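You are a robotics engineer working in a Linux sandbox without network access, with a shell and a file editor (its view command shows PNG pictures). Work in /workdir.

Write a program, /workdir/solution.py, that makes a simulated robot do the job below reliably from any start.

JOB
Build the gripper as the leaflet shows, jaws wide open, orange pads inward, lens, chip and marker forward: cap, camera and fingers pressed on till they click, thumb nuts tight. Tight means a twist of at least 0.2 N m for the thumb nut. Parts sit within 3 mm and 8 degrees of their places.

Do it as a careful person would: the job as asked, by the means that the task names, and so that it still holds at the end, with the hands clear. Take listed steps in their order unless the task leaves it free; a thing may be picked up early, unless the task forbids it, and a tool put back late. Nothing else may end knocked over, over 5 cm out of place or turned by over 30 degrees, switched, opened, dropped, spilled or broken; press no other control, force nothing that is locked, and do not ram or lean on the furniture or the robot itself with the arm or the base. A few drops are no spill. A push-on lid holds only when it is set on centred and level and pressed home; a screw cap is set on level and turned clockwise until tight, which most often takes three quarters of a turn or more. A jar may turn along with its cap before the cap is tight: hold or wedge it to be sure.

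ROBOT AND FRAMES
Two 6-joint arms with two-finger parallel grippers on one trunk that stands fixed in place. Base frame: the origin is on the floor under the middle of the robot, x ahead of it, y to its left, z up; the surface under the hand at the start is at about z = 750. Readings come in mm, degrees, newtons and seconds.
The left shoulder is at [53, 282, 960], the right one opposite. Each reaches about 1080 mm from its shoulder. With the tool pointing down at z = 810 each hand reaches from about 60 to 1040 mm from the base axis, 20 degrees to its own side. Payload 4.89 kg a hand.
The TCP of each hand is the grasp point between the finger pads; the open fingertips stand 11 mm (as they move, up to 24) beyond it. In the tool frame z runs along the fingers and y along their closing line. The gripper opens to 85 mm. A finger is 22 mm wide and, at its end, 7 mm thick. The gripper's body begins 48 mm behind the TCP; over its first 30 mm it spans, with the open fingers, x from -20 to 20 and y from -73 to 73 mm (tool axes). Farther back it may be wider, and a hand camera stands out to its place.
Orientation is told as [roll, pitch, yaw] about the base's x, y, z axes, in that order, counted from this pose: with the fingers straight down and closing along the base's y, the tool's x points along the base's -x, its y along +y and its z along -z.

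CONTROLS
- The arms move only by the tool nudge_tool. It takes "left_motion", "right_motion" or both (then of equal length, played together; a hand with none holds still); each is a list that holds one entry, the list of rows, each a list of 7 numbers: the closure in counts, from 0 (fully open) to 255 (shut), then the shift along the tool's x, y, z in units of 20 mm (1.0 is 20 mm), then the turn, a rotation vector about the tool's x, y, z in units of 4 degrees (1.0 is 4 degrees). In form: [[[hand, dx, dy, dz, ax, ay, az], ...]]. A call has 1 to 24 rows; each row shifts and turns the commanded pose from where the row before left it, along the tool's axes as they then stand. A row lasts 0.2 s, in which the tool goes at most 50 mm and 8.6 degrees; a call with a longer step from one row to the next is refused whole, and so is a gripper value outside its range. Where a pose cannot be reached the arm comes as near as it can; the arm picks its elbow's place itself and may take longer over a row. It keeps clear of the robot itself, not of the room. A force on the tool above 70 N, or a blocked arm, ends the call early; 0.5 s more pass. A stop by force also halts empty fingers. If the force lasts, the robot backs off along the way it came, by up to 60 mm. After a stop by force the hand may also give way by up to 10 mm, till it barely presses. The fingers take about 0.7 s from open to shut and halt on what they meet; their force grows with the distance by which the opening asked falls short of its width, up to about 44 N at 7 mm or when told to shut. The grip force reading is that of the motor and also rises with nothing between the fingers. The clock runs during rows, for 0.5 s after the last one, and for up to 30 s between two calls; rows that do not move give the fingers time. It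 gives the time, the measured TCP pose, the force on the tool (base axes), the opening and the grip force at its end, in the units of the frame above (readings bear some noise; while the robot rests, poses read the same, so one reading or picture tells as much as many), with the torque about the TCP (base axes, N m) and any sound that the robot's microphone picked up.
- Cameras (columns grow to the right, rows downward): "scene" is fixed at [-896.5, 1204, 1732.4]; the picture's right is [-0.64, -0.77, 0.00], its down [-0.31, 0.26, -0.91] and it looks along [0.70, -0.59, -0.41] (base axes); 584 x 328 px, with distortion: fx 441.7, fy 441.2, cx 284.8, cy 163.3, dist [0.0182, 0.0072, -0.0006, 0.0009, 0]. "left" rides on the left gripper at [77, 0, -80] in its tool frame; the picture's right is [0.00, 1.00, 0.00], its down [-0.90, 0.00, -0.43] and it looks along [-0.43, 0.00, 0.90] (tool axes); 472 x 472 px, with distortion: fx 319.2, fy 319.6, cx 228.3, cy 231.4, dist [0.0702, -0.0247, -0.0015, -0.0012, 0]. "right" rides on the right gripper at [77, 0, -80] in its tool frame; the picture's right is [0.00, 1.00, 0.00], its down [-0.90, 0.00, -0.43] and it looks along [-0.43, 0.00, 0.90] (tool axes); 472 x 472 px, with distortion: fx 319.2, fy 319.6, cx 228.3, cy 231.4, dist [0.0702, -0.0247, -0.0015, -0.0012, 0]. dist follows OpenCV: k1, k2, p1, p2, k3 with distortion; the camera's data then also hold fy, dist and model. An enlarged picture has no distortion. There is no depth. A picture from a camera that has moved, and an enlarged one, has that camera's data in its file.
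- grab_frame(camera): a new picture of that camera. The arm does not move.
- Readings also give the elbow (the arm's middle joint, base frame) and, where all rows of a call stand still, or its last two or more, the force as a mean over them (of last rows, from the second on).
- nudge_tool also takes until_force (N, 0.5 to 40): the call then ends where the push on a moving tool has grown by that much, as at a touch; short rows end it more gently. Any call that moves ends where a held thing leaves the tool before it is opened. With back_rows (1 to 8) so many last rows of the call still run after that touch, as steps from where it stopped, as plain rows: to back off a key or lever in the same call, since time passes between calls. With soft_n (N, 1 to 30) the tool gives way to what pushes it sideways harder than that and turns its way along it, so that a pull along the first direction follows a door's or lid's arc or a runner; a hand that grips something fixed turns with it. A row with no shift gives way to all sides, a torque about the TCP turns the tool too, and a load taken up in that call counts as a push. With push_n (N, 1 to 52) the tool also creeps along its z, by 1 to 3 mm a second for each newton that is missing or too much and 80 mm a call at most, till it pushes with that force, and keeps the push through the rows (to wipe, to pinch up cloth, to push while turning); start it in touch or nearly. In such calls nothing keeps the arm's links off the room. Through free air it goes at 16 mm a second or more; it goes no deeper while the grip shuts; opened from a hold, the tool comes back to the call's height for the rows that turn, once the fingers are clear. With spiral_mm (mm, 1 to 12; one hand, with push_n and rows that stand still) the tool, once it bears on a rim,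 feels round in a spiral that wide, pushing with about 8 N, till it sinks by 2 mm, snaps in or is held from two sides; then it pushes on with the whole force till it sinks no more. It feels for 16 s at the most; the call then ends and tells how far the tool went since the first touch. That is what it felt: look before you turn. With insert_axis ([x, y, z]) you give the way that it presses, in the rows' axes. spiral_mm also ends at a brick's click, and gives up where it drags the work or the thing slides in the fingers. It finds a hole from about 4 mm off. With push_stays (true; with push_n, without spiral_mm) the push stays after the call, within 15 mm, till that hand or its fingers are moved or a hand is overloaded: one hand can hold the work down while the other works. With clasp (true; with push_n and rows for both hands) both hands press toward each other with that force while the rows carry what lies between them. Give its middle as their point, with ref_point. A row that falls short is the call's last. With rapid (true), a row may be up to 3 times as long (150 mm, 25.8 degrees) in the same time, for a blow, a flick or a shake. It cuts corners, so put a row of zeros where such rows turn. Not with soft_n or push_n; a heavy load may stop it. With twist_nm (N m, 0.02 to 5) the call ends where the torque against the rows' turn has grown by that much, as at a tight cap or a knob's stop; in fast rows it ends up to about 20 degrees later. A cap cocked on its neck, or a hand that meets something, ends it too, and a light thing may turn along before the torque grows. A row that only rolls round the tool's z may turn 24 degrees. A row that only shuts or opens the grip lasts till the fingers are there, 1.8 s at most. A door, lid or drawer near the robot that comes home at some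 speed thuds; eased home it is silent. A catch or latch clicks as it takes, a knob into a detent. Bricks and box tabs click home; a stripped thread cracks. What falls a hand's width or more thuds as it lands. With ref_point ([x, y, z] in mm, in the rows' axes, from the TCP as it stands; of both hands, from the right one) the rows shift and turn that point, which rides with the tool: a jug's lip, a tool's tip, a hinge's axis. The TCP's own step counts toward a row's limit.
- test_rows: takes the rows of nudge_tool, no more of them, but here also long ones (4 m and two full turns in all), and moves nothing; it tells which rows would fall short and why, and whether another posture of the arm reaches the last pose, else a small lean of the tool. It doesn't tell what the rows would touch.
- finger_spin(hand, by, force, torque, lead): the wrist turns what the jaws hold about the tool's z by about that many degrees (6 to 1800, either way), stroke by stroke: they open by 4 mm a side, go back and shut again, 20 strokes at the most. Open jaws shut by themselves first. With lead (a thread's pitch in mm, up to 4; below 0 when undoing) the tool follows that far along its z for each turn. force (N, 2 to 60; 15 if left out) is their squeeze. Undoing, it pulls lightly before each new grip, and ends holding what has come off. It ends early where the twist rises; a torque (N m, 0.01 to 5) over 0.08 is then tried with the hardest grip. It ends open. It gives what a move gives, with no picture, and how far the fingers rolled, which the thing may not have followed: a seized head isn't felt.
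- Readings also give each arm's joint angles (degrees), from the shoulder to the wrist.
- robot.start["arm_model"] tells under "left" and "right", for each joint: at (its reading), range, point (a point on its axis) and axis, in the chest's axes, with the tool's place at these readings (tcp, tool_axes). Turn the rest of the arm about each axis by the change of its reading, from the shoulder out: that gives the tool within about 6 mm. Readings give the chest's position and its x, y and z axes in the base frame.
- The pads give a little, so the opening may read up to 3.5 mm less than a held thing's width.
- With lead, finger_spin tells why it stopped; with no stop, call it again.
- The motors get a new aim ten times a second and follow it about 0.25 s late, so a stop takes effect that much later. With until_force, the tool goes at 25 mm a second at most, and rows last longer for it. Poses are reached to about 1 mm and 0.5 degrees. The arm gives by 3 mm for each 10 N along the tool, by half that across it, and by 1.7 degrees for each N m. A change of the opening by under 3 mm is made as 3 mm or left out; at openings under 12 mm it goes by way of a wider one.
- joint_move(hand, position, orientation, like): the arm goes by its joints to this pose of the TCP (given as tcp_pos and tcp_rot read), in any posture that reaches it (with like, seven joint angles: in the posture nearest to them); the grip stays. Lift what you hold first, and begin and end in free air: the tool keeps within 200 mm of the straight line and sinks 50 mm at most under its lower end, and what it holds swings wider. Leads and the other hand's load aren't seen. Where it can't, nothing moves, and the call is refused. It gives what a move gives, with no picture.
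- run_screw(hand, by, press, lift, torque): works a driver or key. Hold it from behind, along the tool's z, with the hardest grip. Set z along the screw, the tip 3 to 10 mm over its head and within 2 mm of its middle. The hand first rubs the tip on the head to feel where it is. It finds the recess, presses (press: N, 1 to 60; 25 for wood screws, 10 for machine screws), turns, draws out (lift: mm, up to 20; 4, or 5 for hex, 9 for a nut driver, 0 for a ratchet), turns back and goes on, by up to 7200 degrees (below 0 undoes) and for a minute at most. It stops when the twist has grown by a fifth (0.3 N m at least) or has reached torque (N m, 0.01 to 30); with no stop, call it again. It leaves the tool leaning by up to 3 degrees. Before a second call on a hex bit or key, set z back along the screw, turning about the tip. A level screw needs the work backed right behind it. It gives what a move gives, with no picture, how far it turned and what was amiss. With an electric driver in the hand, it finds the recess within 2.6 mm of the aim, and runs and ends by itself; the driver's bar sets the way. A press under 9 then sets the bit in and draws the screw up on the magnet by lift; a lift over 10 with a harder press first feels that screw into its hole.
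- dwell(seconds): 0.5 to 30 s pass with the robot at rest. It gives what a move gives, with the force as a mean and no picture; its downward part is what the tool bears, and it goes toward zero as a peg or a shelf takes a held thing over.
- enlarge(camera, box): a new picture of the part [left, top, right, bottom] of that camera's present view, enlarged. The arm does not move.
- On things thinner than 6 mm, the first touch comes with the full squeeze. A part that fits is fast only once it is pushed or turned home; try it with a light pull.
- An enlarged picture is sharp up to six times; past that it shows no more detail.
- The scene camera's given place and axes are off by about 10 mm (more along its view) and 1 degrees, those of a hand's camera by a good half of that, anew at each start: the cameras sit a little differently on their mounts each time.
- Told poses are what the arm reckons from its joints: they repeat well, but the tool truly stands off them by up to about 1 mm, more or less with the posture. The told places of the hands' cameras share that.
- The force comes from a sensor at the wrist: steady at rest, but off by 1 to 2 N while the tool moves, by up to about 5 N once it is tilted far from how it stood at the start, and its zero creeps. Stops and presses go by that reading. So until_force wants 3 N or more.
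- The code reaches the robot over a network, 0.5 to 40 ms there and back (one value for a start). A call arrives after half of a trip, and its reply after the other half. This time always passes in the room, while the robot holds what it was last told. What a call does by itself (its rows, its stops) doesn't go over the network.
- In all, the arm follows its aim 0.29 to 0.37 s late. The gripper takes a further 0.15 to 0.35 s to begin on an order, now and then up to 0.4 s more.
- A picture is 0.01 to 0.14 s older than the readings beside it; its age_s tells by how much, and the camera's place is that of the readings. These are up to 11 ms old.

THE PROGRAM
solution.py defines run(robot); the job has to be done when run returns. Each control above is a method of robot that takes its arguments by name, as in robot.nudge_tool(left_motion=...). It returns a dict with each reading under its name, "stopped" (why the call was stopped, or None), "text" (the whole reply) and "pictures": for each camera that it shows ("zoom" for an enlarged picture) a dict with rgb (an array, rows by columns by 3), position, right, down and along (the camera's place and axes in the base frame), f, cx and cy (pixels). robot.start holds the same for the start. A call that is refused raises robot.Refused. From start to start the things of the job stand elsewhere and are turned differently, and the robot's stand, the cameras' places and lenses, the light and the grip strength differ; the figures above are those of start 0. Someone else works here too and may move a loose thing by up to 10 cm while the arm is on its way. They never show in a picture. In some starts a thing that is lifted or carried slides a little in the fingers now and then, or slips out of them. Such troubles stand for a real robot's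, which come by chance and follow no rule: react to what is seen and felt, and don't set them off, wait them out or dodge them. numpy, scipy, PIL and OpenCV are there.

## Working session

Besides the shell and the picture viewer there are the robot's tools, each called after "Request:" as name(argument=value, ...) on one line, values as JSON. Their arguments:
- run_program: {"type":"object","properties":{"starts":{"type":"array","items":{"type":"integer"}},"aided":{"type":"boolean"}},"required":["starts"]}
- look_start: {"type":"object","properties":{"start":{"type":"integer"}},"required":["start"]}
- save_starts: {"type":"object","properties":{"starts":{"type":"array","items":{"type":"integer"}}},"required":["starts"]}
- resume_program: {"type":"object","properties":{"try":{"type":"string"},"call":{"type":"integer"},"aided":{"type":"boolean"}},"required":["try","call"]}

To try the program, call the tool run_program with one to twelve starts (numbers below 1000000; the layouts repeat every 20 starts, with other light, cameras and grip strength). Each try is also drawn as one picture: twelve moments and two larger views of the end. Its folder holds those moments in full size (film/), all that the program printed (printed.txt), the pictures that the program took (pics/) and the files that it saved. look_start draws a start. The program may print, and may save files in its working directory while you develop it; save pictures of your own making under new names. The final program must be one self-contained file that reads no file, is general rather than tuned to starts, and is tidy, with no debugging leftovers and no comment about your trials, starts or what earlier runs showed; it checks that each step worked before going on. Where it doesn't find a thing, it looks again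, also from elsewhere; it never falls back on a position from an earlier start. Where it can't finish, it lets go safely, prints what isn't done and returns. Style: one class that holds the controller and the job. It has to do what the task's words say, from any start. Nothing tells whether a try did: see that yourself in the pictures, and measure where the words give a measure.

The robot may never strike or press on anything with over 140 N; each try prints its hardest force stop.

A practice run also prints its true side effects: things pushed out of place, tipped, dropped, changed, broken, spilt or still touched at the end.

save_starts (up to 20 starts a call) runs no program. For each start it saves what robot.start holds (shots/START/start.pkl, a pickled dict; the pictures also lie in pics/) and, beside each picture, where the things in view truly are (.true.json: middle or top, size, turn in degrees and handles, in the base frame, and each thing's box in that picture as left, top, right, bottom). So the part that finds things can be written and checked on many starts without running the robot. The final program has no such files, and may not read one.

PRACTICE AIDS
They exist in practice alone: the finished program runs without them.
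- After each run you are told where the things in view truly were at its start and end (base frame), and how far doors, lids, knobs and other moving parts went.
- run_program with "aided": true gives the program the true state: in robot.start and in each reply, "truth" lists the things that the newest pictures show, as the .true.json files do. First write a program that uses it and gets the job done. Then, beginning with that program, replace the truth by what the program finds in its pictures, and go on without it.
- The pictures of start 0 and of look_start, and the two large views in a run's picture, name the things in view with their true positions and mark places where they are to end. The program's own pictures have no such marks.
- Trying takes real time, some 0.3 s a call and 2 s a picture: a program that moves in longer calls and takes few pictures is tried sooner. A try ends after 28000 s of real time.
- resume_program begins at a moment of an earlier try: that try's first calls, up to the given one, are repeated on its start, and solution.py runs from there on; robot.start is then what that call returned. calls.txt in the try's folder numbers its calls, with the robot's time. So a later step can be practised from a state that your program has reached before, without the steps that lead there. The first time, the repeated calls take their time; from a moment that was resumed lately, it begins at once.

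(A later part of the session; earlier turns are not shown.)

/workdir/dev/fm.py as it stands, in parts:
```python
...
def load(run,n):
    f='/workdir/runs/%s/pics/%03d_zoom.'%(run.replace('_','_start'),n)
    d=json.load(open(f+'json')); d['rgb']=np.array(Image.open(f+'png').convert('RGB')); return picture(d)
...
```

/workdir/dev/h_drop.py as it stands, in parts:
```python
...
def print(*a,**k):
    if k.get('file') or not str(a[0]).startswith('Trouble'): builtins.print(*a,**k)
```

Request:
run_program(starts=[2100,2102,2103,2105,2107,2108,2111,2115])

```text
start 2100: the program ran to its end; ended at 1520 s after 917 calls; force stops 0; side effects: none; picture: runs/031_start2100/film.png
truly, at the start (base frame, mm): gripper body middle [601.0, -92.0, 789.0], turned -150.0 degrees; gear motor middle [534.0, 244.0, 780.0], turned 178.0 degrees; pinion gear middle [527.0, 175.0, 764.0], turned -8.0 degrees; gear rack middle [619.0, 338.0, 771.0], turned -121.0 degrees; guide roller middle [688.0, 312.0, 764.0], turned 37.0 degrees; cover strip middle [520.0, -342.0, 762.0], turned 129.0 degrees; rubber fingertip middle [694.0, -539.0, 761.0], turned -173.0 degrees; gear rack middle [655.0, 97.0, 774.0], turned -2.0 degrees; guide roller middle [699.0, 236.0, 764.0], turned -94.0 degrees; cover strip middle [640.0, -357.0, 763.0], turned -90.0 degrees; rubber fingertip middle [708.0, -424.0, 774.0], turned 92.0 degrees; marker tile middle [680.0, -460.0, 785.0], turned -90.0 degrees; driver card middle [738.0, -460.0, 785.0], turned -90.0 degrees; shaft cap middle [783.0, 303.0, 757.0], turned 153.0 degrees; thumb nut middle [583.0, 148.0, 765.0], turned -106.0 degrees; gripper finger middle [735.0, -280.0, 769.0], turned 41.0 degrees
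truly, at the end (base frame, mm): gripper body middle [601.0, -92.0, 789.0], turned -150.0 degrees; gear motor middle [599.0, -89.0, 794.0], turned 120.0 degrees; pinion gear middle [600.0, -90.0, 802.0], turned -59.0 degrees; gear rack middle [621.0, -67.0, 812.0], turned 30.0 degrees; cover strip middle [619.0, -122.0, 814.0], turned -150.0 degrees; rubber fingertip middle [554.0, -116.0, 876.0], turned -150.0 degrees; gear rack middle [579.0, -113.0, 812.0], turned -150.0 degrees; cover strip middle [582.0, -58.0, 814.0], turned 30.0 degrees; rubber fingertip middle [647.0, -63.0, 876.0], turned 30.0 degrees; marker tile middle [612.0, -20.0, 797.0], turned -150.0 degrees; driver card middle [533.0, -64.0, 797.0], turned -150.0 degrees; shaft cap middle [599.0, -89.0, 815.0], turned 100.0 degrees; thumb nut middle [581.0, -58.0, 826.0], turned -144.0 degrees; gripper finger middle [548.0, -120.0, 844.0], turned -150.0 degrees; thumb nut middle [618.0, -122.0, 826.0], turned -155.0 degrees; gripper finger middle [652.0, -60.0, 844.0], turned 30.0 degrees
Trouble with the left fingertip: the tip has been moved
Trouble with the right fingertip: the tip cannot be reached
The gripper is built.

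start 2102: the program ran to its end; ended at 1387 s after 854 calls; force stops 0; side effects: none; picture: runs/031_start2102/film.png
truly, at the start (base frame, mm): gripper body middle [590.0, -78.0, 789.0], turned -146.0 degrees; gear motor middle [557.0, 376.0, 777.0], turned -120.0 degrees; pinion gear middle [652.0, 323.0, 764.0], turned 73.0 degrees; gear rack middle [738.0, 365.0, 773.0], turned 25.0 degrees; guide roller middle [514.0, 289.0, 758.0], turned -94.0 degrees; cover strip middle [522.0, -294.0, 762.0], turned -43.0 degrees; rubber fingertip middle [504.0, -410.0, 761.0], turned -85.0 degrees; gear rack middle [576.0, 96.0, 771.0], turned 83.0 degrees; guide roller middle [640.0, 271.0, 764.0], turned 153.0 degrees; cover strip middle [626.0, -292.0, 763.0], turned -90.0 degrees; rubber fingertip middle [603.0, -422.0, 774.0], turned 175.0 degrees; marker tile middle [680.0, -410.0, 785.0], turned -90.0 degrees; driver card middle [738.0, -410.0, 785.0], turned -90.0 degrees; shaft cap middle [662.0, 179.0, 765.0], turned -92.0 degrees; thumb nut middle [728.0, 296.0, 765.0], turned -65.0 degrees; gripper finger middle [790.0, -399.0, 761.0], turned -157.0 degrees
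truly, at the end (base frame, mm): gripper body middle [590.0, -79.0, 789.0], turned -145.0 degrees; gear motor middle [588.0, -76.0, 794.0], turned 125.0 degrees; pinion gear middle [588.0, -76.0, 802.0], turned 35.0 degrees; gear rack middle [568.0, -101.0, 812.0], turned -145.0 degrees; cover strip middle [609.0, -107.0, 814.0], turned 34.0 degrees; rubber fingertip middle [544.0, -107.0, 876.0], turned -144.0 degrees; gear rack middle [608.0, -51.0, 812.0], turned 34.0 degrees; cover strip middle [567.0, -46.0, 814.0], turned 35.0 degrees; rubber fingertip middle [633.0, -46.0, 876.0], turned 34.0 degrees; marker tile middle [594.0, -6.0, 797.0], turned -145.0 degrees; driver card middle [519.0, -55.0, 797.0], turned -145.0 degrees; shaft cap middle [588.0, -76.0, 815.0], turned -123.0 degrees; thumb nut middle [567.0, -46.0, 826.0], turned -118.0 degrees; gripper finger middle [638.0, -43.0, 844.0], turned 34.0 degrees; thumb nut middle [609.0, -107.0, 826.0], turned -153.0 degrees; gripper finger middle [538.0, -111.0, 844.0], turned -145.0 degrees
The gripper is built.

start 2103: the program ran to its end; ended at 1381 s after 826 calls; force stops 0; side effects: none; picture: runs/031_start2103/film.png
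truly, at the start (base frame, mm): gripper body middle [510.0, -10.0, 789.0], turned 13.0 degrees; gear motor middle [476.0, 370.0, 780.0], turned -81.0 degrees; pinion gear middle [425.0, 244.0, 763.0], turned 154.0 degrees; gear rack middle [565.0, 425.0, 772.0], turned -12.0 degrees; guide roller middle [644.0, 401.0, 764.0], turned -122.0 degrees; cover strip middle [449.0, -219.0, 763.0], turned 88.0 degrees; rubber fingertip middle [444.0, -425.0, 766.0], turned -2.0 degrees; gear rack middle [555.0, 238.0, 774.0], turned -89.0 degrees; guide roller middle [554.0, 352.0, 764.0], turned -52.0 degrees; cover strip middle [574.0, -251.0, 763.0], turned -99.0 degrees; rubber fingertip middle [498.0, -332.0, 774.0], turned -2.0 degrees; marker tile middle [580.0, -360.0, 785.0], turned -90.0 degrees; driver card middle [638.0, -360.0, 785.0], turned -90.0 degrees; shaft cap middle [677.0, 285.0, 762.0], turned -16.0 degrees; thumb nut middle [610.0, 337.0, 765.0], turned 160.0 degrees; gripper finger middle [411.0, -339.0, 764.0], turned -128.0 degrees
truly, at the end (base frame, mm): gripper body middle [510.0, -10.0, 789.0], turned 13.0 degrees; gear motor middle [511.0, -12.0, 794.0], turned -167.0 degrees; pinion gear middle [511.0, -12.0, 802.0], turned 104.0 degrees; gear rack middle [483.0, -29.0, 812.0], turned -167.0 degrees; guide roller middle [502.0, 23.0, 802.0], turned -144.0 degrees; cover strip middle [520.0, -49.0, 814.0], turned 13.0 degrees; rubber fingertip middle [564.0, -1.0, 876.0], turned 14.0 degrees; gear rack middle [539.0, 3.0, 812.0], turned 13.0 degrees; guide roller middle [519.0, -49.0, 802.0], turned -45.0 degrees; cover strip middle [503.0, 23.0, 814.0], turned -167.0 degrees; rubber fingertip middle [458.0, -25.0, 876.0], turned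 -167.0 degrees; marker tile middle [479.0, -76.0, 797.0], turned 13.0 degrees; driver card middle [568.0, -57.0, 797.0], turned 14.0 degrees; shaft cap middle [511.0, -12.0, 815.0], turned -87.0 degrees; thumb nut middle [519.0, -49.0, 826.0], turned 101.0 degrees; gripper finger middle [452.0, -26.0, 844.0], turned -167.0 degrees
Trouble with the front roller: the fingers missed the roller
The gripper is built.

start 2105: the program ran to its end; ended at 2528 s after 1397 calls; force stops 0; side effects: none; picture: runs/031_start2105/film.png
truly, at the start (base frame, mm): gripper body middle [536.0, -42.0, 789.0], turned -165.0 degrees; gear motor middle [483.0, 304.0, 780.0], turned 172.0 degrees; pinion gear middle [611.0, 270.0, 764.0], turned 47.0 degrees; gear rack middle [597.0, 368.0, 770.0], turned -154.0 degrees; guide roller middle [584.0, 189.0, 764.0], turned -71.0 degrees; cover strip middle [472.0, -313.0, 761.0], turned -98.0 degrees; rubber fingertip middle [673.0, -225.0, 774.0], turned -8.0 degrees; gear rack middle [552.0, 117.0, 774.0], turned 11.0 degrees; guide roller middle [479.0, 257.0, 764.0], turned -63.0 degrees; cover strip middle [613.0, -310.0, 763.0], turned -4.0 degrees; rubber fingertip middle [548.0, -436.0, 774.0], turned -146.0 degrees; marker tile middle [630.0, -410.0, 785.0], turned -90.0 degrees; driver card middle [688.0, -410.0, 785.0], turned -90.0 degrees; shaft cap middle [472.0, 214.0, 765.0], turned -13.0 degrees; thumb nut middle [664.0, 188.0, 765.0], turned -102.0 degrees; gripper finger middle [720.0, -335.0, 769.0], turned 148.0 degrees
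truly, at the end (base frame, mm): gripper body middle [537.0, -42.0, 789.0], turned -166.0 degrees; gear rack middle [509.0, -57.0, 812.0], turned -165.0 degrees; cover strip middle [545.0, -76.0, 814.0], turned -166.0 degrees; cover strip middle [527.0, -4.0, 814.0], turned 15.0 degrees; rubber fingertip middle [548.0, -436.0, 774.0], turned -146.0 degrees; marker tile middle [630.0, -410.0, 785.0], turned -90.0 degrees; driver card middle [511.0, -44.0, 816.0], turned -82.0 degrees; gripper finger middle [720.0, -335.0, 769.0], turned 148.0 degrees; thumb nut middle [527.0, -4.0, 826.0], turned 126.0 degrees; gripper finger middle [626.0, -362.0, 769.0], turned 82.0 degrees; wrist camera middle [551.0, -98.0, 824.0], turned -166.0 degrees; grey plug middle [478.0, -670.0, 765.0], turned -90.0 degrees; grey lead middle [576.0, -694.0, 761.0]; grey plug middle [478.0, -718.0, 765.0], turned -90.0 degrees; kitting board middle [600.0, -340.0, 761.0], turned -90.0 degrees; yellow plug middle [477.0, -764.0, 765.0], turned -90.0 degrees
Trouble with the front roller: the roller was stopped or lost on its way: stopped in row 9 (left hand): the held thing left the tool; the commanded pose is now the measured one
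Trouble with the camera: a camera is no longer where it was
Trouble with the driver card: the right hand was stopped on its way: stopped in row 15 (right hand): the held thing left the tool; the commanded pose is now the measured one
Trouble with the driver card: no card is in sight
Trouble with the driver card: no card is in sight
Trouble with the driver card: no card is in sight
Trouble with the driver card: no card is in sight
Trouble with the driver card: no card is in sight
Trouble with the driver card: no card is in sight
Trouble with the driver card: no card is in sight
Trouble with the driver card: no card is in sight
Trouble with the driver card: no card is in sight
Not done: driver card, marker tile, left finger, right finger, left fingertip, right fingertip.

start 2107: the program ran to its end; ended at 1374 s after 870 calls; force stops 0; side effects: none; picture: runs/031_start2107/film.png
truly, at the start (base frame, mm): gripper body middle [669.0, -22.0, 789.0], turned -24.0 degrees; gear motor middle [597.0, 428.0, 777.0], turned -146.0 degrees; pinion gear middle [524.0, 362.0, 763.0], turned -78.0 degrees; gear rack middle [653.0, 348.0, 774.0], turned -94.0 degrees; guide roller middle [610.0, 360.0, 764.0], turned 126.0 degrees; cover strip middle [515.0, -280.0, 761.0], turned -120.0 degrees; rubber fingertip middle [668.0, -217.0, 774.0], turned 34.0 degrees; gear rack middle [661.0, 163.0, 774.0], turned 130.0 degrees; guide roller middle [727.0, 305.0, 764.0], turned 27.0 degrees; cover strip middle [626.0, -242.0, 763.0], turned -90.0 degrees; rubber fingertip middle [633.0, -382.0, 774.0], turned -104.0 degrees; marker tile middle [680.0, -360.0, 785.0], turned -90.0 degrees; driver card middle [738.0, -360.0, 785.0], turned -90.0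 degrees; shaft cap middle [511.0, 156.0, 760.0], turned -11.0 degrees; thumb nut middle [741.0, 239.0, 765.0], turned -100.0 degrees; gripper finger middle [792.0, -244.0, 761.0], turned 174.0 degrees
truly, at the end (base frame, mm): gripper body middle [669.0, -21.0, 789.0], turned -24.0 degrees; gear motor middle [668.0, -24.0, 794.0], turned 67.0 degrees; pinion gear middle [668.0, -24.0, 802.0], turned -23.0 degrees; gear rack middle [700.0, -27.0, 812.0], turned -23.0 degrees; cover strip middle [683.0, 10.0, 814.0], turned 156.0 degrees; rubber fingertip middle [718.0, -46.0, 876.0], turned -24.0 degrees; gear rack middle [636.0, -21.0, 812.0], turned 157.0 degrees; cover strip middle [653.0, -58.0, 814.0], turned 156.0 degrees; rubber fingertip middle [619.0, -2.0, 876.0], turned 157.0 degrees; marker tile middle [605.0, -57.0, 797.0], turned -24.0 degrees; driver card middle [686.0, -94.0, 797.0], turned -24.0 degrees; shaft cap middle [668.0, -24.0, 815.0], turned 20.0 degrees; thumb nut middle [653.0, -58.0, 826.0], turned -94.0 degrees; gripper finger middle [613.0, 0.0, 844.0], turned 157.0 degrees; thumb nut middle [683.0, 10.0, 826.0], turned 99.0 degrees; gripper finger middle [723.0, -48.0, 844.0], turned -23.0 degrees
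Trouble with the driver card: the right hand was stopped on its way: stopped in row 8 (right hand): the held thing left the tool; the commanded pose is now the measured one
The gripper is built.

start 2108: the program ran to its end; ended at 1300 s after 835 calls; force stops 0; side effects: none; picture: runs/031_start2108/film.png
truly, at the start (base frame, mm): gripper body middle [561.0, -116.0, 789.0], turned -94.0 degrees; gear motor middle [576.0, 241.0, 780.0], turned 66.0 degrees; pinion gear middle [693.0, 162.0, 764.0], turned -106.0 degrees; gear rack middle [541.0, 169.0, 774.0], turned -165.0 degrees; guide roller middle [651.0, 247.0, 764.0], turned 25.0 degrees; cover strip middle [472.0, -306.0, 762.0], turned 4.0 degrees; rubber fingertip middle [484.0, -535.0, 760.0], turned -102.0 degrees; gear rack middle [614.0, 54.0, 772.0], turned 103.0 degrees; guide roller middle [469.0, 286.0, 758.0], turned 92.0 degrees; cover strip middle [576.0, -342.0, 763.0], turned -90.0 degrees; rubber fingertip middle [553.0, -450.0, 774.0], turned 138.0 degrees; marker tile middle [630.0, -460.0, 785.0], turned -90.0 degrees; driver card middle [688.0, -460.0, 785.0], turned -90.0 degrees; shaft cap middle [492.0, 45.0, 757.0], turned -142.0 degrees; thumb nut middle [706.0, 317.0, 761.0], turned -67.0 degrees; gripper finger middle [733.0, -323.0, 761.0], turned -168.0 degrees
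truly, at the end (base frame, mm): gripper body middle [561.0, -116.0, 789.0], turned -94.0 degrees; gear motor middle [558.0, -116.0, 794.0], turned 85.0 degrees; pinion gear middle [558.0, -116.0, 802.0], turned -94.0 degrees; gear rack middle [565.0, -147.0, 812.0], turned -94.0 degrees; guide roller middle [521.0, -113.0, 802.0], turned -32.0 degrees; cover strip middle [595.0, -118.0, 814.0], turned 85.0 degrees; rubber fingertip middle [554.0, -170.0, 876.0], turned -95.0 degrees; gear rack middle [551.0, -85.0, 812.0], turned 85.0 degrees; cover strip middle [522.0, -113.0, 814.0], turned 85.0 degrees; rubber fingertip middle [563.0, -63.0, 876.0], turned 85.0 degrees; marker tile middle [507.0, -67.0, 797.0], turned -95.0 degrees; driver card middle [499.0, -156.0, 797.0], turned -95.0 degrees; shaft cap middle [558.0, -116.0, 815.0], turned -107.0 degrees; thumb nut middle [595.0, -119.0, 826.0], turned 139.0 degrees; gripper finger middle [553.0, -176.0, 844.0], turned -95.0 degrees; thumb nut middle [521.0, -113.0, 826.0], turned 16.0 degrees
The gripper is built.

start 2111: the program ran to its end; ended at 1304 s after 823 calls; force stops 0; side effects: none; picture: runs/031_start2111/film.png
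truly, at the start (base frame, mm): gripper body middle [607.0, -28.0, 789.0], turned -32.0 degrees; gear motor middle [551.0, 357.0, 777.0], turned -80.0 degrees; pinion gear middle [590.0, 226.0, 764.0], turned -76.0 degrees; gear rack middle [661.0, 293.0, 774.0], turned -86.0 degrees; guide roller middle [749.0, 258.0, 764.0], turned -163.0 degrees; cover strip middle [547.0, -230.0, 763.0], turned -104.0 degrees; rubber fingertip middle [506.0, -337.0, 760.0], turned -25.0 degrees; gear rack middle [756.0, 339.0, 774.0], turned -22.0 degrees; guide roller middle [545.0, 243.0, 764.0], turned -165.0 degrees; cover strip middle [626.0, -292.0, 763.0], turned -90.0 degrees; rubber fingertip middle [744.0, -332.0, 774.0], turned -95.0 degrees; marker tile middle [680.0, -410.0, 785.0], turned -90.0 degrees; driver card middle [738.0, -410.0, 785.0], turned -90.0 degrees; shaft cap middle [578.0, 131.0, 765.0], turned 87.0 degrees; thumb nut middle [568.0, 295.0, 765.0], turned 78.0 degrees; gripper finger middle [690.0, -281.0, 769.0], turned -113.0 degrees
truly, at the end (base frame, mm): gripper body middle [607.0, -29.0, 789.0], turned -33.0 degrees; gear motor middle [605.0, -31.0, 794.0], turned -33.0 degrees; pinion gear middle [605.0, -31.0, 802.0], turned -32.0 degrees; gear rack middle [637.0, -39.0, 812.0], turned -33.0 degrees; cover strip middle [586.0, -62.0, 814.0], turned 147.0 degrees; rubber fingertip middle [652.0, -60.0, 876.0], turned -33.0 degrees; gear rack middle [575.0, -23.0, 812.0], turned 147.0 degrees; guide roller middle [626.0, 0.0, 802.0], turned 165.0 degrees; cover strip middle [626.0, 0.0, 814.0], turned -33.0 degrees; rubber fingertip middle [561.0, -3.0, 876.0], turned 147.0 degrees; marker tile middle [538.0, -53.0, 797.0], turned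 -32.0 degrees; driver card middle [613.0, -102.0, 797.0], turned -33.0 degrees; shaft cap middle [605.0, -31.0, 815.0], turned 140.0 degrees; thumb nut middle [586.0, -62.0, 826.0], turned -18.0 degrees; gripper finger middle [657.0, -63.0, 844.0], turned -33.0 degrees; thumb nut middle [626.0, 0.0, 826.0], turned 161.0 degrees
Trouble with the rear rack: the left hand was stopped on its way: stopped in row 9 (left hand): the held thing left the tool; the commanded pose is now the measured one
The gripper is built.

start 2115: the program ran to its end; ended at 1235 s after 776 calls; force stops 0; side effects: none; picture: runs/031_start2115/film.png
truly, at the start (base frame, mm): gripper body middle [592.0, -40.0, 789.0], turned 8.0 degrees; gear motor middle [512.0, 324.0, 780.0], turned 179.0 degrees; pinion gear middle [495.0, 216.0, 764.0], turned 61.0 degrees; gear rack middle [606.0, 303.0, 774.0], turned -90.0 degrees; guide roller middle [620.0, 374.0, 756.0], turned -179.0 degrees; cover strip middle [518.0, -292.0, 763.0], turned -90.0 degrees; rubber fingertip middle [481.0, -267.0, 774.0], turned -178.0 degrees; gear rack middle [606.0, 181.0, 774.0], turned -90.0 degrees; guide roller middle [652.0, 301.0, 764.0], turned -162.0 degrees; cover strip middle [576.0, -292.0, 763.0], turned -90.0 degrees; rubber fingertip middle [525.0, -444.0, 774.0], turned -168.0 degrees; marker tile middle [630.0, -410.0, 785.0], turned -90.0 degrees; driver card middle [688.0, -410.0, 785.0], turned -90.0 degrees; shaft cap middle [459.0, 147.0, 760.0], turned 102.0 degrees; thumb nut middle [705.0, 367.0, 761.0], turned -177.0 degrees; gripper finger middle [662.0, -226.0, 769.0], turned 135.0 degrees
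truly, at the end (base frame, mm): gripper body middle [591.0, -40.0, 789.0], turned 8.0 degrees; gear motor middle [592.0, -42.0, 794.0], turned 98.0 degrees; pinion gear middle [592.0, -43.0, 802.0], turned 8.0 degrees; gear rack middle [563.0, -57.0, 812.0], turned -172.0 degrees; cover strip middle [597.0, -79.0, 814.0], turned 8.0 degrees; rubber fingertip middle [645.0, -36.0, 876.0], turned 8.0 degrees; gear rack middle [620.0, -29.0, 812.0], turned 8.0 degrees; cover strip middle [587.0, -6.0, 814.0], turned 8.0 degrees; rubber fingertip middle [538.0, -50.0, 876.0], turned -172.0 degrees; marker tile middle [554.0, -103.0, 797.0], turned 8.0 degrees; driver card middle [644.0, -93.0, 797.0], turned 8.0 degrees; shaft cap middle [592.0, -42.0, 815.0], turned 95.0 degrees; thumb nut middle [587.0, -6.0, 826.0], turned 36.0 degrees; gripper finger middle [651.0, -35.0, 844.0], turned 8.0 degrees; thumb nut middle [597.0, -79.0, 826.0], turned 158.0 degrees; gripper finger middle [532.0, -51.0, 844.0], turned -172.0 degrees
The gripper is built.
```

```bash
cd /workdir; ls runs/031_start2105 runs/031_start2105/pics | head -30; ls runs/031_start2105/pics | wc -l; grep -n "held thing\|left the tool" runs/031_start2105/calls.txt | cut -c1-220; head -5 runs/031_start2105/calls.txt | cut -c1-200; grep -n "def on_body" -A75 src/e_job.py
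```

```text
runs/031_start2105:
calls.txt
film
film.png
pics
printed.txt
solution.py

runs/031_start2105/pics:
000_left.json
000_left.png
000_right.json
000_right.png
000_scene.json
000_scene.png
008_right.json
008_right.png
009_zoom.json
009_zoom.png
011_right.json
011_right.png
012_zoom.json
012_zoom.png
015_right.json
015_right.png
016_zoom.json
016_zoom.png
018_right.json
018_right.png
019_zoom.json
1128
1 1.7 s nudge_tool
2 5.6 s nudge_tool
3 7.2 s nudge_tool
4 11.1 s nudge_tool
5 12.5 s nudge_tool
243:    def on_body(self, todo):
244-        """The part for a step, as a list, if it has fallen on the body or was left unfinished in its seat."""
245-        body, hiders = self.built['body'], self.hiders()
246-        views = self.close_views(self.hand_for(body), apply(body.place, 50 * UP), 120)
247-        self.see_carrier(views, todo)
248-        fits = fallen(todo.name, views, middle_of(body), 140, (4, 22, 42, 62), hiders)
249-        places = [fit.place for fit in fits if intrusion(fit, self.built.values()) < 0.2][:12]
250-        places += [lifted(self.seat(todo), height) for height in np.arange(0, todo.entry + 2, 4)]
251-        best = self.identified(views, todo.name, places, hiders)
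252-        self.note('on body', best.merit, middle_of(best), views=views, items=[best])
253-        return [best] if best.merit > 0.28 else []
254-
255-    def locate(self, todo, part=None):
256-        """A loose part for a step, seen from near, and the hand on its side: the one that is given, else the likeliest."""
257-        name = todo.name
258-        mislaid = name in self.troubled and sum(other.merit > 0.45 for other in self.named(name)) < self.wanted()[name]
259-        for part in [part] if part else (self.on_body(todo) if mislaid else []) + self.candidates(name):
260-            hand = self.hand_for(part)
261-            self.set_jaws(hand, 85)
262-            sure = part.merit > 0.45 and not self.failures(part)
263-            self.refuted.append(part)
264-            self.loose = [other for other in self.loose if other is not part]
265-            found = self.inspect(hand, part)
266-            if found:
267-                self.refuted.pop()
268-                self.take_for(found)
269-                return found, hand
270-            if sure:
271-                raise RuntimeError('a %s is no longer where it was' % name)
272-        raise RuntimeError('no %s is in sight' % name)
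273-
274-    def take_for(self, part):
275-        """Enters a part that has been seen from near, in place of whatever else it had been taken for."""
276-        def other(thing):
277-            return overlap(part, thing) < 0.4 or thing.name != part.name and thing.merit > 0.45
278-
279-        self.loose = [thing for thing in self.loose if other(thing)] + [part]
280-        self.fixtures = [thing for thing in self.fixtures if thing.name != 'stand' or other(thing)]
281-        self.strays = [stray for stray in self.strays if np.linalg.norm(stray.point - middle_of(part)) > 20]
282-        if len(self.named('rails')) < 2:
283-            self.enter_rails()
284-
285-    # -------------------------------------------------------------- planning
286-
287-    def effort(self, hand, tool):
288-        """How awkward a pose is for the arm, counting the troubles that were met there."""
289-        troubles = sum(np.linalg.norm((tool - other)[:3, 3]) < 12 and np.sum(tool[:3, :3] * other[:3, :3]) > 2.93
290-                       for other in self.shunned)
291-        roll, spare = self.posture(hand, tool)
292-        return (tilt_of(tool) / 40) ** 2 + (roll / 150) ** 2 + (max(0, 60 - spare) / 15) ** 2 + 2 * troubles ** 2
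293-
294-    def easiest(self, hand, tools, width, things):
295-        """Of the poses for a grasp, the one that suits the arm and leaves the hand most room, or None."""
296-        best, points = None, hand_points(round(width))[0]
297-        for effort, tool in sorted(((self.effort(hand, tool), tool) for tool in tools), key=lambda pair: pair[0]):
298-            if best and effort >= best.cost:
299-                break
300-            if (self.reaches(hand, tool) and self.reaches(hand, drawn_back(tool, 45))
301-                    and height_over_floor(apply(tool, points), self.named('mat')) > 0.9 and room_for(tool, width, things) > 1):
302-                for opening in width + 11, width + 6:
303-                    room = min(room_for(drawn_back(tool, back), opening, things) for back in (0, 20, 45))
304-                    cost = effort + (opening < width + 11) + 0.8 * max(0, 4 - room) ** 2
305-                    if room > 1 and (not best or cost < best.cost):
306-                        best = Record(tool=tool, opening=opening, cost=cost)
307-        return best
308-
309-    @staticmethod
310-    def lying(part):
311-        """A part's place as it is to be gripped: level if it nearly is, and a round part with its y level."""
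312-        place, middle = part.place, middle_of(part)
313-        for way in np.vstack([place[:3, :3].T, -place[:3, :3].T]):
314-            if angle(way, UP) < 3:
315-                place = pose(middle) @ aligning(way, UP) @ pose(-middle) @ place
316-        if kind(part.name).round and 1 < angle(place[:3, 2], UP) < 179:
317-            level = unit(np.cross(UP, place[:3, 2]))
318-            place = pose(place[:3, 3], np.c_[np.cross(level, place[:3, 2]), level, place[:3, 2]])
```

View /workdir/runs/031_start2105/film.png

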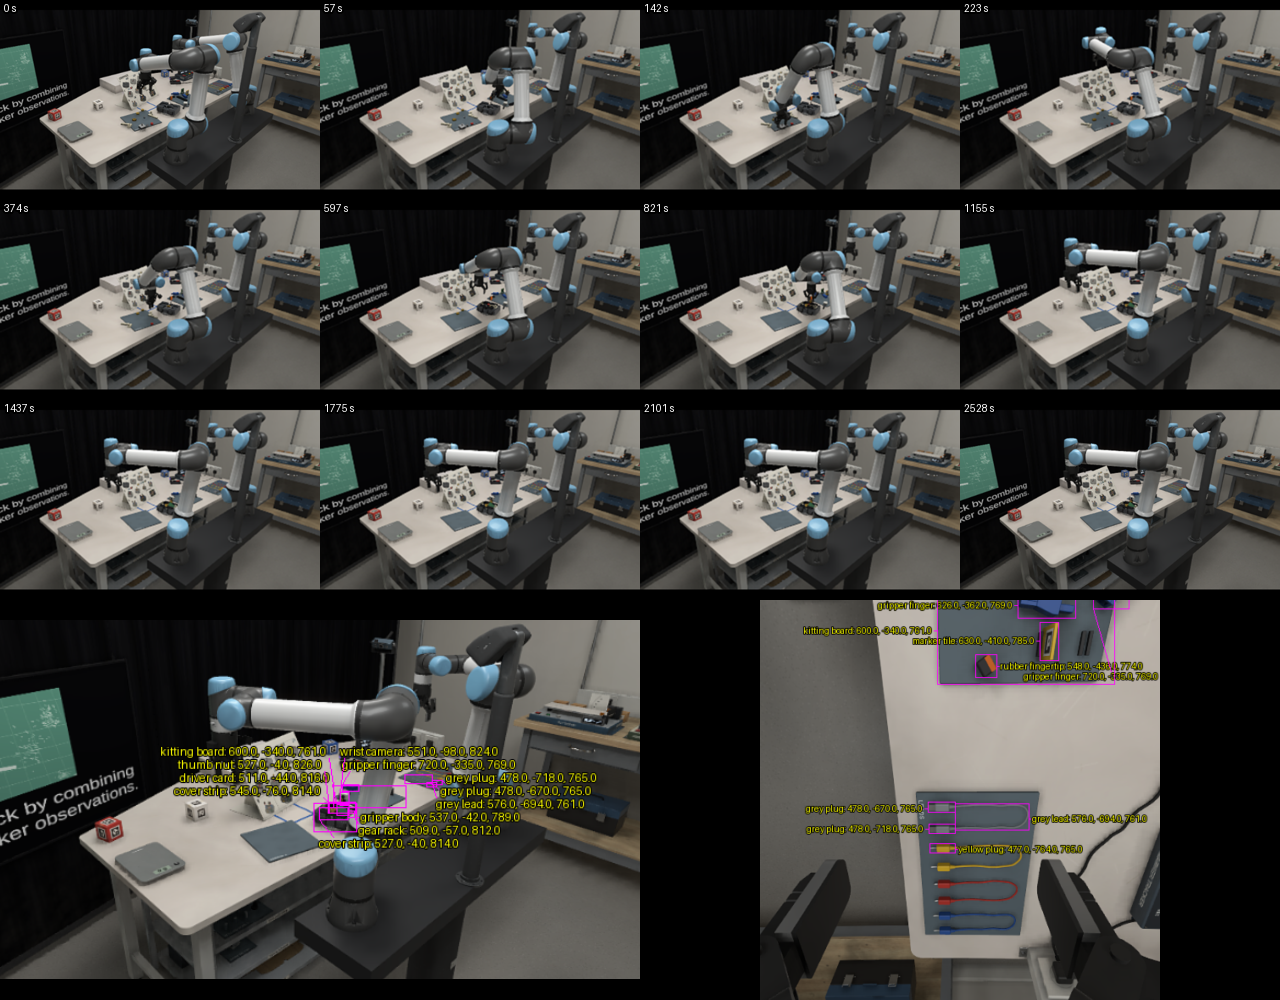

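```bash
cd /workdir && cat runs/031_start2105/pics/009_zoom.json; python3 - <<'EOF'
import json,glob,numpy as np
out=[]
for f in sorted(glob.glob('runs/031_start2105/pics/*_zoom.json'),key=lambda f:int(f.split('/')[-1].split('_')[0])):
    j=json.load(open(f)); n=int(f.split('/')[-1].split('_')[0])
    p=np.array(j['position']); a=np.array(j['along'])
    k=list(j.keys())
    d=np.array([511,-44,816])-p
    r=np.array(j['right']);dn=np.array(j['down'])
    u=j['f']*d@r/(d@a)+j['cx']; v=j['f']*d@dn/(d@a)+j['cy']
    if n>600 and 0<u<472 and 0<v<472: out.append((n,int(u),int(v),int(np.linalg.norm(d)),int(j['f'])))
print(out)
EOF
```

```text
{"position": [499.6, -450.7, 1230.0], "right": [1.0, -0.0033, 0.005], "down": [-0.0043, -0.9762, 0.2166], "along": [0.0041, -0.2166, -0.9762], "f": 647.2, "cx": 238.4, "cy": 375.7, "age_s": 0.131}[(632, 225, 206, 413, 644), (675, 330, 404, 212, 643), (684, 392, 337, 210, 594), (686, 376, 334, 270, 682), (688, 405, 333, 235, 694), (736, 156, 111, 421, 642), (742, 214, 175, 277, 587), (744, 253, 200, 326, 619), (746, 165, 199, 331, 630), (819, 185, 191, 416, 644), (825, 214, 174, 278, 588), (827, 252, 200, 326, 618), (830, 166, 198, 331, 629), (903, 287, 225, 416, 645), (910, 214, 175, 278, 588), (912, 250, 200, 326, 619), (914, 166, 200, 331, 629), (986, 204, 99, 422, 646), (992, 214, 174, 278, 588), (995, 254, 200, 324, 616), (997, 166, 199, 330, 629), (1040, 399, 12, 205, 1023), (1069, 469, 409, 458, 645), (1072, 165, 263, 417, 645), (1079, 214, 175, 278, 587), (1081, 251, 200, 326, 619), (1083, 165, 199, 330, 627), (1157, 287, 157, 418, 645), (1163, 214, 175, 278, 588), (1165, 252, 200, 326, 618), (1167, 166, 200, 331, 629), (1238, 270, 135, 419, 644), (1245, 214, 174, 278, 587), (1247, 253, 200, 325, 617), (1249, 165, 199, 330, 628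), (1322, 195, 239, 415, 645), (1328, 213, 175, 277, 587), (1330, 251, 199, 325, 618), (1332, 165, 198, 331, 628), (1403, 258, 82, 424, 645), (1409, 215, 174, 278, 588), (1411, 251, 200, 327, 619), (1413, 166, 199, 331, 628)]
```

```bash
cd /workdir && cat src/c_vision2.py | sed -n 1,341p
```

```text
# ------------------------------------------------------------------ finding things

TABLE = 750.0
CELL = 0.75

# A colour: log(R / G) and log(B / G) against the table, how far these vary, and the range of log brightness.
PALETTE = {
    'red': (0.79, -0.02, 0.22, 0.15, -2.0, -0.1), 'orange': (0.58, -0.68, 0.18, 0.2, -2.0, -0.1),
    'gold': (0.1, -0.58, 0.12, 0.2, -1.8, 0.6), 'yellow': (0.14, -0.82, 0.1, 0.3, -2.1, 0.4),
    'green': (-0.48, -0.22, 0.25, 0.13, -2.5, 0.1), 'blue': (-0.4, 0.53, 0.16, 0.15, -2.0, 0.0),
    'black': (-0.06, 0.07, 0.1, 0.1, -4.0, -1.05), 'grey': (-0.07, 0.09, 0.045, 0.045, -1.8, -0.2),
    'steel': (-0.06, 0.055, 0.06, 0.05, -1.2, 0.6), 'beige': (-0.01, -0.07, 0.045, 0.04, -1.3, 0.3),
    'white': (-0.02, 0.0, 0.06, 0.06, -1.1, 0.4), 'mat': (-0.13, 0.1, 0.04, 0.05, -1.05, -0.4),
    'print': (-0.01, 0.0, 0.06, 0.06, -3.0, 0.2)}


def table_colour(views):
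    """The log colour of the table, which makes up most of what is bright in the pictures."""
    logs = np.log(np.vstack([cv2.blur(view.rgb, (5, 5))[::6, ::6].reshape(-1, 3) for view in views]) + 8.0)
    return np.median(logs[logs.mean(1) > np.percentile(logs.mean(1), 85) - 0.15], axis=0)


def likeness(rgb, white, colour):
    """How well pixels agree with a colour of the palette, from 0 to 1. A burnt-out channel may be brighter than it reads."""
    red, blue, red_spread, blue_spread, darkest, lightest = PALETTE[colour]
    levels = np.log(rgb + np.float32(8)) - np.float32(white + (red, 0, blue))
    burnt = (np.minimum(rgb, rgb[..., 1:2]) > 236) & (rgb[..., 2:] < 236)
    r, g, b = np.moveaxis(np.where(burnt, levels.max(-1, keepdims=True), levels), -1, 0)
    light = (np.log(rgb + np.float32(8)) - np.float32(white)).mean(-1)
    return np.exp(-0.5 * (((r - g) / red_spread) ** 2 + ((b - g) / blue_spread) ** 2
                          + ((light - light.clip(darkest, lightest)) / 0.12) ** 2))


def face_score(views, form, place, hiders=()):
    """How well the pictures show a shape's faces at a place: in their colours and free of other edges."""
    alike, plain = [np.zeros(1)], [np.ones(3)]
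    for view in views:
        eye = apply(inverse(place), view.pose[:3, 3])
        points, colours = faces_from(form, eye, 300)
        keep = in_sight(view, apply(place, points), hiders)
        if keep.any():
            pixels, colours = project(view, apply(place, points[keep])), colours[keep]
            rgb = sample(view.soft, pixels[None])[0]
            alike += [likeness(rgb[colours == colour], view.white, colour) for colour in set(colours)]
            scale = view.f / np.linalg.norm(eye - form.middle)
            apart = cKDTree(project(view, apply(place, edges_from(form, eye, 1500)[0]))).query(pixels)[0]
            around = sample(view.tone, pixels[:, None] + ring(1.0, 4))[(apart > 1.8 + 0.9 * scale) & (colours != 'print')]
            plain.append(1 / (1 + (np.linalg.norm(around[:, :2] - around[:, 2:], axis=(1, 2)) / 0.14) ** 4))
    return np.sqrt(np.concatenate(alike).mean() * max(0.2, np.concatenate(plain).mean()))


def ground_plan(view, middle, half, floor=TABLE + 4):
    """A picture laid out on a level square, as maps of its edges, by direction, and of its colours.

    floor is the height at which the parts are taken to lie.
    """
    axis = np.arange(-half, half, CELL)
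    x, y = np.meshgrid(middle[0] + axis, middle[1] + axis)
    pixels = np.float32([project(view, np.c_[xs, ys, np.full_like(xs, middle[2])]) for xs, ys in zip(x, y)])
    full = np.uint8(255) * shows(view, pixels)
    tone = cv2.GaussianBlur(sample(view.tone, pixels), (0, 0), 0.7)
    along_x, along_y = (cv2.Sobel(tone, cv2.CV_32F, *order) / 8 for order in ((1, 0), (0, 1)))
    cosine, sine = dot(along_x, along_x) - dot(along_y, along_y), 2 * dot(along_x, along_y)
    power = np.hypot(cosine, sine)
    maps = {k: np.uint8(full * (cosine * a + sine * b).clip(0) ** 2 / (power ** 2 + 0.04 ** 4))
            for k, (a, b) in enumerate(ring(1, 8))}
    rgb = sample(view.soft, pixels)
    maps.update({colour: np.uint8(full * likeness(rgb, view.white, colour)) for colour in PALETTE})
    return Record(view=view, corner=np.array([x[0, 0], y[0, 0], middle[2]]), floor=floor, maps=maps, stacks={})


def ways_up(name):
    """Directions all round a kind of part, some 20 degrees apart, but none that its symmetries repeat."""
    ups = []
    for up in np.vstack([kind(name).rests, unit(list(product((0, 1, -1, 0.4, -0.4), repeat=3))[1:])]):
        if all(angle(same[:3, :3] @ up, other) > 17 for same in kind(name).symmetries for other in ups):
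            ups.append(up)
    return ups


@lru_cache(None)
def templates(name, tumbled=False):
    """For each way of lying on the level, or each way up at all: the part's edges and colours as seen from above, in all turns.

    A standing plate shows little from straight above, so it is also seen from a little in front and behind.
    """
    part, out = kind(name), []
    form = part.form
    stride = int(np.clip(round(form.radius / 10), 2, 6))
    sights = [(up, up) for up in (ways_up(name) if tumbled else part.rests)]
    for up, sight in sights + [(UP, unit((0, side, 3))) for side in (1, -1) if name in PLATES]:
        lying = aligning(up, UP)
        eye = form.middle + 300 * sight
        (edge, across, _), (face, colours) = edges_from(form, eye, 4000), faces_from(form, eye, 1000)
        centre = np.r_[apply(lying, face).mean(0)[:2], apply(lying, form.corners)[:, 2].min()]
        lying = pose(-centre) @ lying
        key = 'orange' if 'orange' in colours else colours[np.linalg.norm(apply(lying, face)[:, :2], axis=1).argmin()]
        some_edges, some_faces = thinned(np.arange(len(edge)), 64), thinned(np.arange(len(face)), 32)
        period = 360 / sum(angle(same[:3, :3] @ up, up) < 1 for same in part.symmetries)
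        count = int(np.ceil(np.radians(period) * form.radius / (1.2 * stride * CELL)))
        poses = [turned('z', period * k / count) @ lying for k in range(count)]
        points = np.array([apply(turn, np.vstack([edge[some_edges], face[some_faces]])) for turn in poses])
        ways = np.array([across[some_edges] @ turn[:3, :3].T for turn in poses])
        layers = np.c_[np.round(np.arctan2(ways[..., 1], ways[..., 0]) * 8 / np.pi).astype(int) % 8,
                       np.tile([8 + list(PALETTE).index(colour) for colour in colours[some_faces]], (count, 1))]
        out.append(Record(poses=poses, points=points, layers=layers, edges=len(some_edges), key=key, stride=stride))
    return out


def guesses(plan, name, within=np.inf, tumbled=False):
    """Likely places of a kind of part in a ground plan, no farther than so much from its middle, with scores."""
    out, margin = [], 40
    for template in templates(name, tumbled):
        stride, step = template.stride, template.stride * CELL
        if stride not in plan.stacks:
            spread = np.ones((stride + 1 | 1,) * 2, np.uint8)
            layers = [layer if key in PALETTE else cv2.dilate(layer, spread) for key, layer in plan.maps.items()]
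            plan.stacks[stride] = np.pad(np.array(layers)[:, ::stride, ::stride], [(0, 0)] + [(margin, margin)] * 2)
        stack = plan.stacks[stride]
        size = stack.shape[1]
        near = np.ones((int(14 / step) | 1,) * 2, np.uint8)
        cells = np.argwhere(cv2.dilate(stack[list(plan.maps).index(template.key)], near) > 130)[:, ::-1]
        cells = cells[np.linalg.norm(cells - size / 2, axis=1) * step < within]
        if not len(cells):
            continue
        eye, heights = plan.view.pose[:3, 3], template.points[0, :, 2] + plan.floor
        spots = plan.corner[:2] + (cells - margin) * step
        growth = (eye[2] - plan.corner[2]) / (eye[2] - heights)
        parallax = np.round((spots - eye[:2])[:, None] * (growth[:, None] - 1) / step).astype(np.int32)
        starts = ((cells[:, None] + parallax) @ [1, size]).astype(np.int32)
        offsets = np.round(template.points[..., :2] * growth[:, None] / step).astype(int) @ [1, size] + template.layers * size ** 2
        scores = np.zeros((len(offsets), len(cells)))
        for k, offset in enumerate(offsets.astype(np.int32)):
            n = template.edges
            colour = stack.take(starts[:, n:] + offset[n:], mode='clip').mean(1) / 255
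            fair = np.flatnonzero(colour > 0.3)
            scores[k, fair] = np.sqrt(colour[fair]) * stack.take(starts[fair, :n] + offset[:n], mode='clip').mean(1) / 255
        for _ in range(5):
            k, best = np.unravel_index(scores.argmax(), scores.shape)
            if scores[k, best] > 0.2:
                out.append((scores[k, best], pose((*spots[best], plan.floor)) @ template.poses[k]))
            apart = np.linalg.norm(template.points[..., :2] - template.points[k, :, :2], axis=2).mean(1)
            scores[np.ix_(apart < 0.25 * kind(name).form.radius, np.linalg.norm(spots - spots[best], axis=1) < 6)] = 0
    return sorted(out, key=lambda guess: -guess[0])


def appraised(views, name, place, widths, hiders=(), mats=None, **options):
    """A part fitted to pictures, with a merit that counts its edges and faces and, given the mats, how it rests."""
    part, odds = kind(name), 1
    fit = refine(views, part.form, place, widths, hiders, **options)
    faces = face_score(views, part.form, fit.place, hiders)
    merit = fit.score * faces * min(1, fit.share / 0.3)
    if mats is not None:
        merit *= 1 if len(views) > 1 or part.fixed else 0.5
        least, most = (height_over_floor(apply(fit.place, part.form.edges.point), mats, grown) for grown in (3, -3))
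        merit /= 1 + (np.clip(0, least, most) / 8) ** 2
        ups = np.array([fit.place[2, :3] @ same[:3, :3] for same in part.symmetries])
        odds = 0.9 if angle(part.rests[:part.usual, None], ups).min() > 20 else 1
    return Record(name=name, form=part.form, place=fit.place, merit=merit * odds, faces=faces, odds=odds)


def best_of(fits):
    return max(fits, key=lambda fit: fit.merit)


def likeliest(fit, fitted, favour=1):
    """Of a fit, with so much favour, and the fits of its look-alikes, the one that is borne out best. The faces count most."""
    others = [fitted(fit.place @ slip) for slip in LOOK_ALIKES.get(fit.name, [])]
    return max([fit] + others, key=lambda one: one.merit / one.odds * one.faces ** 2 * (favour if one is fit else 1))


def intrusion(part, things):
    """The share of a part's skin that lies well inside other things."""
    faces = part.form.faces
    points = apply(part.place, thinned(faces.point - 1.5 * faces.normal, 200))
    return np.any([owner(thing.form, apply(inverse(thing.place), points)) >= 0 for thing in things], axis=0).mean()


def overlap(a, b):
    """The share of the smaller thing that lies on the other, seen from above."""
    if np.linalg.norm((middle_of(a) - middle_of(b))[:2]) > a.form.radius + b.form.radius:
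        return 0.0
    hulls = [cv2.convexHull(np.float32(apply(thing.place, thing.form.corners)[:, :2])) for thing in (a, b)]
    return cv2.intersectConvexConvex(*hulls)[0] / min(map(cv2.contourArea, hulls))


def nearest(name, place, wanted):
    """Of the poses in which a part looks the same, the one that is nearest to a wanted one."""
    best = max((place @ same for same in kind(name).symmetries), key=lambda other: np.sum(other[:3, :3] * wanted[:3, :3]))
    if kind(name).round:
        best[:3, :3] = aligning(wanted[:3, 2], best[:3, 2])[:3, :3] @ wanted[:3, :3]
    return best


def mismatch(name, place, wanted):
    return gap(nearest(name, place, wanted), wanted, kind(name).form.middle)


def height_over_floor(points, mats, grown=0):
    """How far the lowest of the points lies above the table or the mat under it."""
    floor = np.full(len(points), TABLE)
    for mat in mats:
        floor[np.abs(apply(inverse(mat.place), points)[:, :2]).max(1) < 120 + grown] += 8
    return (points[:, 2] - floor).min()


def rested(form, place, mats):
    return lifted(place, -height_over_floor(apply(place, form.edges.point), mats))


def sharpest(views, point):
    """The three views, each from another place, that show a point best."""
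    best = []
    for view in sorted(views, key=lambda view: np.linalg.norm(view.pose[:3, 3] - point) / view.f):
        if shows(view, project(view, point), 12) and all(gap(view.pose, other.pose)[0] > 10 for other in best):
            best.append(view)
    return best[:3]


def borne_out(name, views, place, hiders, mats):
    """A rough place of a kind of part, fitted to the views that show it best."""
    trust = (10, 10, 0.5, 0.1, 0.1, 10) if kind(name).fixed else (6, 15)
    return appraised(sharpest(views, apply(place, kind(name).form.middle)), name, place, (2.5, 1.5, 1, 0.6, 0.4), hiders, mats,
                     trust=trust, play=0.4, limit=250)


def find(name, plans, views, mats=(), within=np.inf, tries=6, hiders=(), taken=(), wanted=0):
    """The best fits of a kind of part to the views, from guesses in the ground plans that lie on nothing taken.

    The search goes on beyond so many tries while fewer good fits than wanted have turned up.
    """
    form, fits, good, tried = kind(name).form, [], [], []
    for _, place in sorted((guess for plan in plans for guess in guesses(plan, name, within)), key=lambda guess: -guess[0]):
        if len(tried) >= (tries if len(good) >= wanted else 70):
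            break
        guess = Record(form=form, place=rested(form, place, mats))
        if (any(overlap(guess, other) > 0.6 for other in list(taken) + good * (len(tried) >= tries))
                or any(np.all(np.less(mismatch(name, guess.place, other), (5, 20))) for other in tried)):
            continue
        tried.append(guess.place)
        fit = borne_out(name, views, guess.place, hiders, mats)
        fits.append(fit)
        if fit.merit > 0.4 and all(overlap(fit, other) < 0.4 for other in good):
            good.append(fit)
    return sorted(fits, key=lambda fit: -fit.merit)


def body_among(squares):
    """The body, roughly, from the wide pictures of the middle of the table."""
    fits = [fit for square in squares if abs(square.place[1]) < 300
            for fit in find('body', [ground_plan(square.wide, (*square.place, TABLE + 50), 250)], [square.wide], tries=4)]
    if not fits:
        raise RuntimeError('the body is not in sight')
    return best_of(fits)


def tried_out(name, views, point, mats, hiders):
    """The best fit of a kind of part at a point, begun from every way that it may lie there."""
    form = kind(name).form
    lyings = np.vstack([thinned(np.array(template.poses), 12) for template in templates(name)])
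    return best_of(appraised(views, name, rested(form, pose(point) @ lying, mats), (3, 2, 1.2, 0.7, 0.4), hiders, mats,
                             trust=(6, 15), limit=150) for lying in lyings)


def fallen(name, views, point, half, levels, hiders):
    """Fits of a kind of part that may lie any way up at one of the levels, near a point. The first view is from above."""
    form, fits = kind(name).form, []
    plans = [ground_plan(views[0], (*point[:2], TABLE + level + 8), half, TABLE + level) for level in levels]
    likely = sorted((guess for plan in plans for guess in guesses(plan, name, tumbled=True)), key=lambda guess: -guess[0])
    for _, place in likely[:40 * len(levels)]:
        ray = unit(views[0].pose[:3, 3] - apply(place, form.middle))
        place = slid(views, form, place, np.outer(np.arange(-20, 21, 1.5), ray)).place
        fits.append(appraised(views, name, place, (3, 2, 1.2, 0.7, 0.4), hiders, trust=(6, 15), limit=200))
    return sorted(fits, key=lambda fit: -fit.merit)


def shared_points(a, b):
    """The points well above the table that two pictures share, from their features."""
    finder = cv2.SIFT_create()
    (keys_a, looks_a), (keys_b, looks_b) = (finder.detectAndCompute(view.rgb, None) for view in (a, b))
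    if min(len(keys_a), len(keys_b)) < 2:
        return np.zeros((0, 3))
    pairs = [best for best, second in cv2.BFMatcher().knnMatch(looks_a, looks_b, k=2) if best.distance < 0.8 * second.distance]
    eye_a, eye_b = a.pose[:3, 3], b.pose[:3, 3]
    ray_a = unit(on_level(a, np.reshape([keys_a[pair.queryIdx].pt for pair in pairs], (-1, 2)), TABLE) - eye_a)
    ray_b = unit(on_level(b, np.reshape([keys_b[pair.trainIdx].pt for pair in pairs], (-1, 2)), TABLE) - eye_b)
    normal = np.cross(ray_a, ray_b)
    met = eye_a + ray_a * (dot(np.cross(eye_b - eye_a, ray_b), normal) / (dot(normal, normal) + 1e-9))[:, None]
    return met[(np.abs(unit(normal) @ (eye_b - eye_a)) < 3) & (np.abs(met[:, 2] - TABLE - 220) < 160)]


def leaflet_board(views):
    """The leaning board with the leaflet, as a list of obstacles."""
    points = np.vstack([shared_points(a, b) for a, b in zip(views, views[1:])])
    if len(points) < 30:
        return []
    a, b, c = points[np.random.default_rng(0).integers(len(points), size=(3, 500))]
    normals = unit(np.cross(b - a, c - a))
    on_plane = (np.abs(points @ normals.T - dot(normals, a)) < 4) & (np.abs(normals[:, 0]) > 0.5)
    points = points[on_plane[:, on_plane.sum(0).argmax()]]
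    if len(points) < 30:
        return []
    middle = points.mean(0)
    back = np.linalg.svd(points - middle)[2][2]
    back *= np.sign(back[0])
    side = unit(np.cross(UP, back))
    place = pose(middle, np.c_[back, side, np.cross(back, side)])
    _, along, upward = np.sort(apply(inverse(place), points), axis=0).T
    along = max(np.split(along, np.flatnonzero(np.diff(along) > 60) + 1), key=len)
    form = shape([box(0, 120, along[0] - 35, along[-1] + 35, (TABLE - 5 - middle[2]) / place[2, 2], upward[-2] + 40)], spacing=40)
    return [Record(name='leaflet', form=form, place=place)]


def outlines(view, things, mats, margin):
    """A mask over the things in a picture and along the rims of the mats, wider than these by a margin in pixels."""
    mask = np.zeros(view.tone.shape[:2], np.uint8)
    for thing in things + view.hiders:
        cv2.fillConvexPoly(mask, cv2.convexHull(np.int32(project(view, apply(thing.place, thing.form.corners)))), 1)
    for mat, z in product(mats, (0, 4, 8)):
        rim = np.c_[ring(120 * 2 ** 0.5, 8)[1::2], np.full(4, z)]
        cv2.polylines(mask, [np.int32(project(view, apply(mat.place, rim)))], True, 1)
    return cv2.dilate(mask, np.ones((int(2 * margin) | 1,) * 2, np.uint8))


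def strays(views, things, mats, middle, half):
    """The spots in a rectangle where the pictures show something small that is none of the things."""
    axes = [np.arange(-reach, reach) + centre for centre, reach in zip(middle, half)]
    floor = np.stack(np.meshgrid(*axes, TABLE + 8), axis=-1)[:, :, 0]
    edges, seen = np.zeros((2, *floor.shape[:2]), np.float32)
    for view in views:
        scale, pixels = view.f / (view.pose[2, 3] - TABLE), np.float32([project(view, row) for row in floor])
        tone = cv2.GaussianBlur(sample(view.tone, pixels), (0, 0), np.sqrt(max(0.1, 2.5 - 0.8 / scale ** 2)))
        power = sum(dot(slope, slope) for slope in (cv2.Sobel(tone, cv2.CV_32F, k, 1 - k) / 8 for k in (0, 1)))
        unknown = shows(view, pixels) & (sample(outlines(view, things, mats, 2.5 * scale), pixels) == 0)
        edges += unknown * power / (power + 0.04 ** 2)
        seen += unknown
    busy = cv2.GaussianBlur(edges / np.maximum(seen, 2), (0, 0), 5)
    beside = [np.roll(busy, way, (0, 1)) + np.roll(busy, -way, (0, 1)) for way in ring(25, 24)[:12].astype(int)]
    lone = busy - np.max(beside, axis=0) / 2
    peaks = (lone == cv2.dilate(lone, np.ones((31, 31), np.uint8))) & (lone > 0.1)
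    return [Record(point=point, merit=merit) for point, merit in zip(floor[peaks], lone[peaks])]
```

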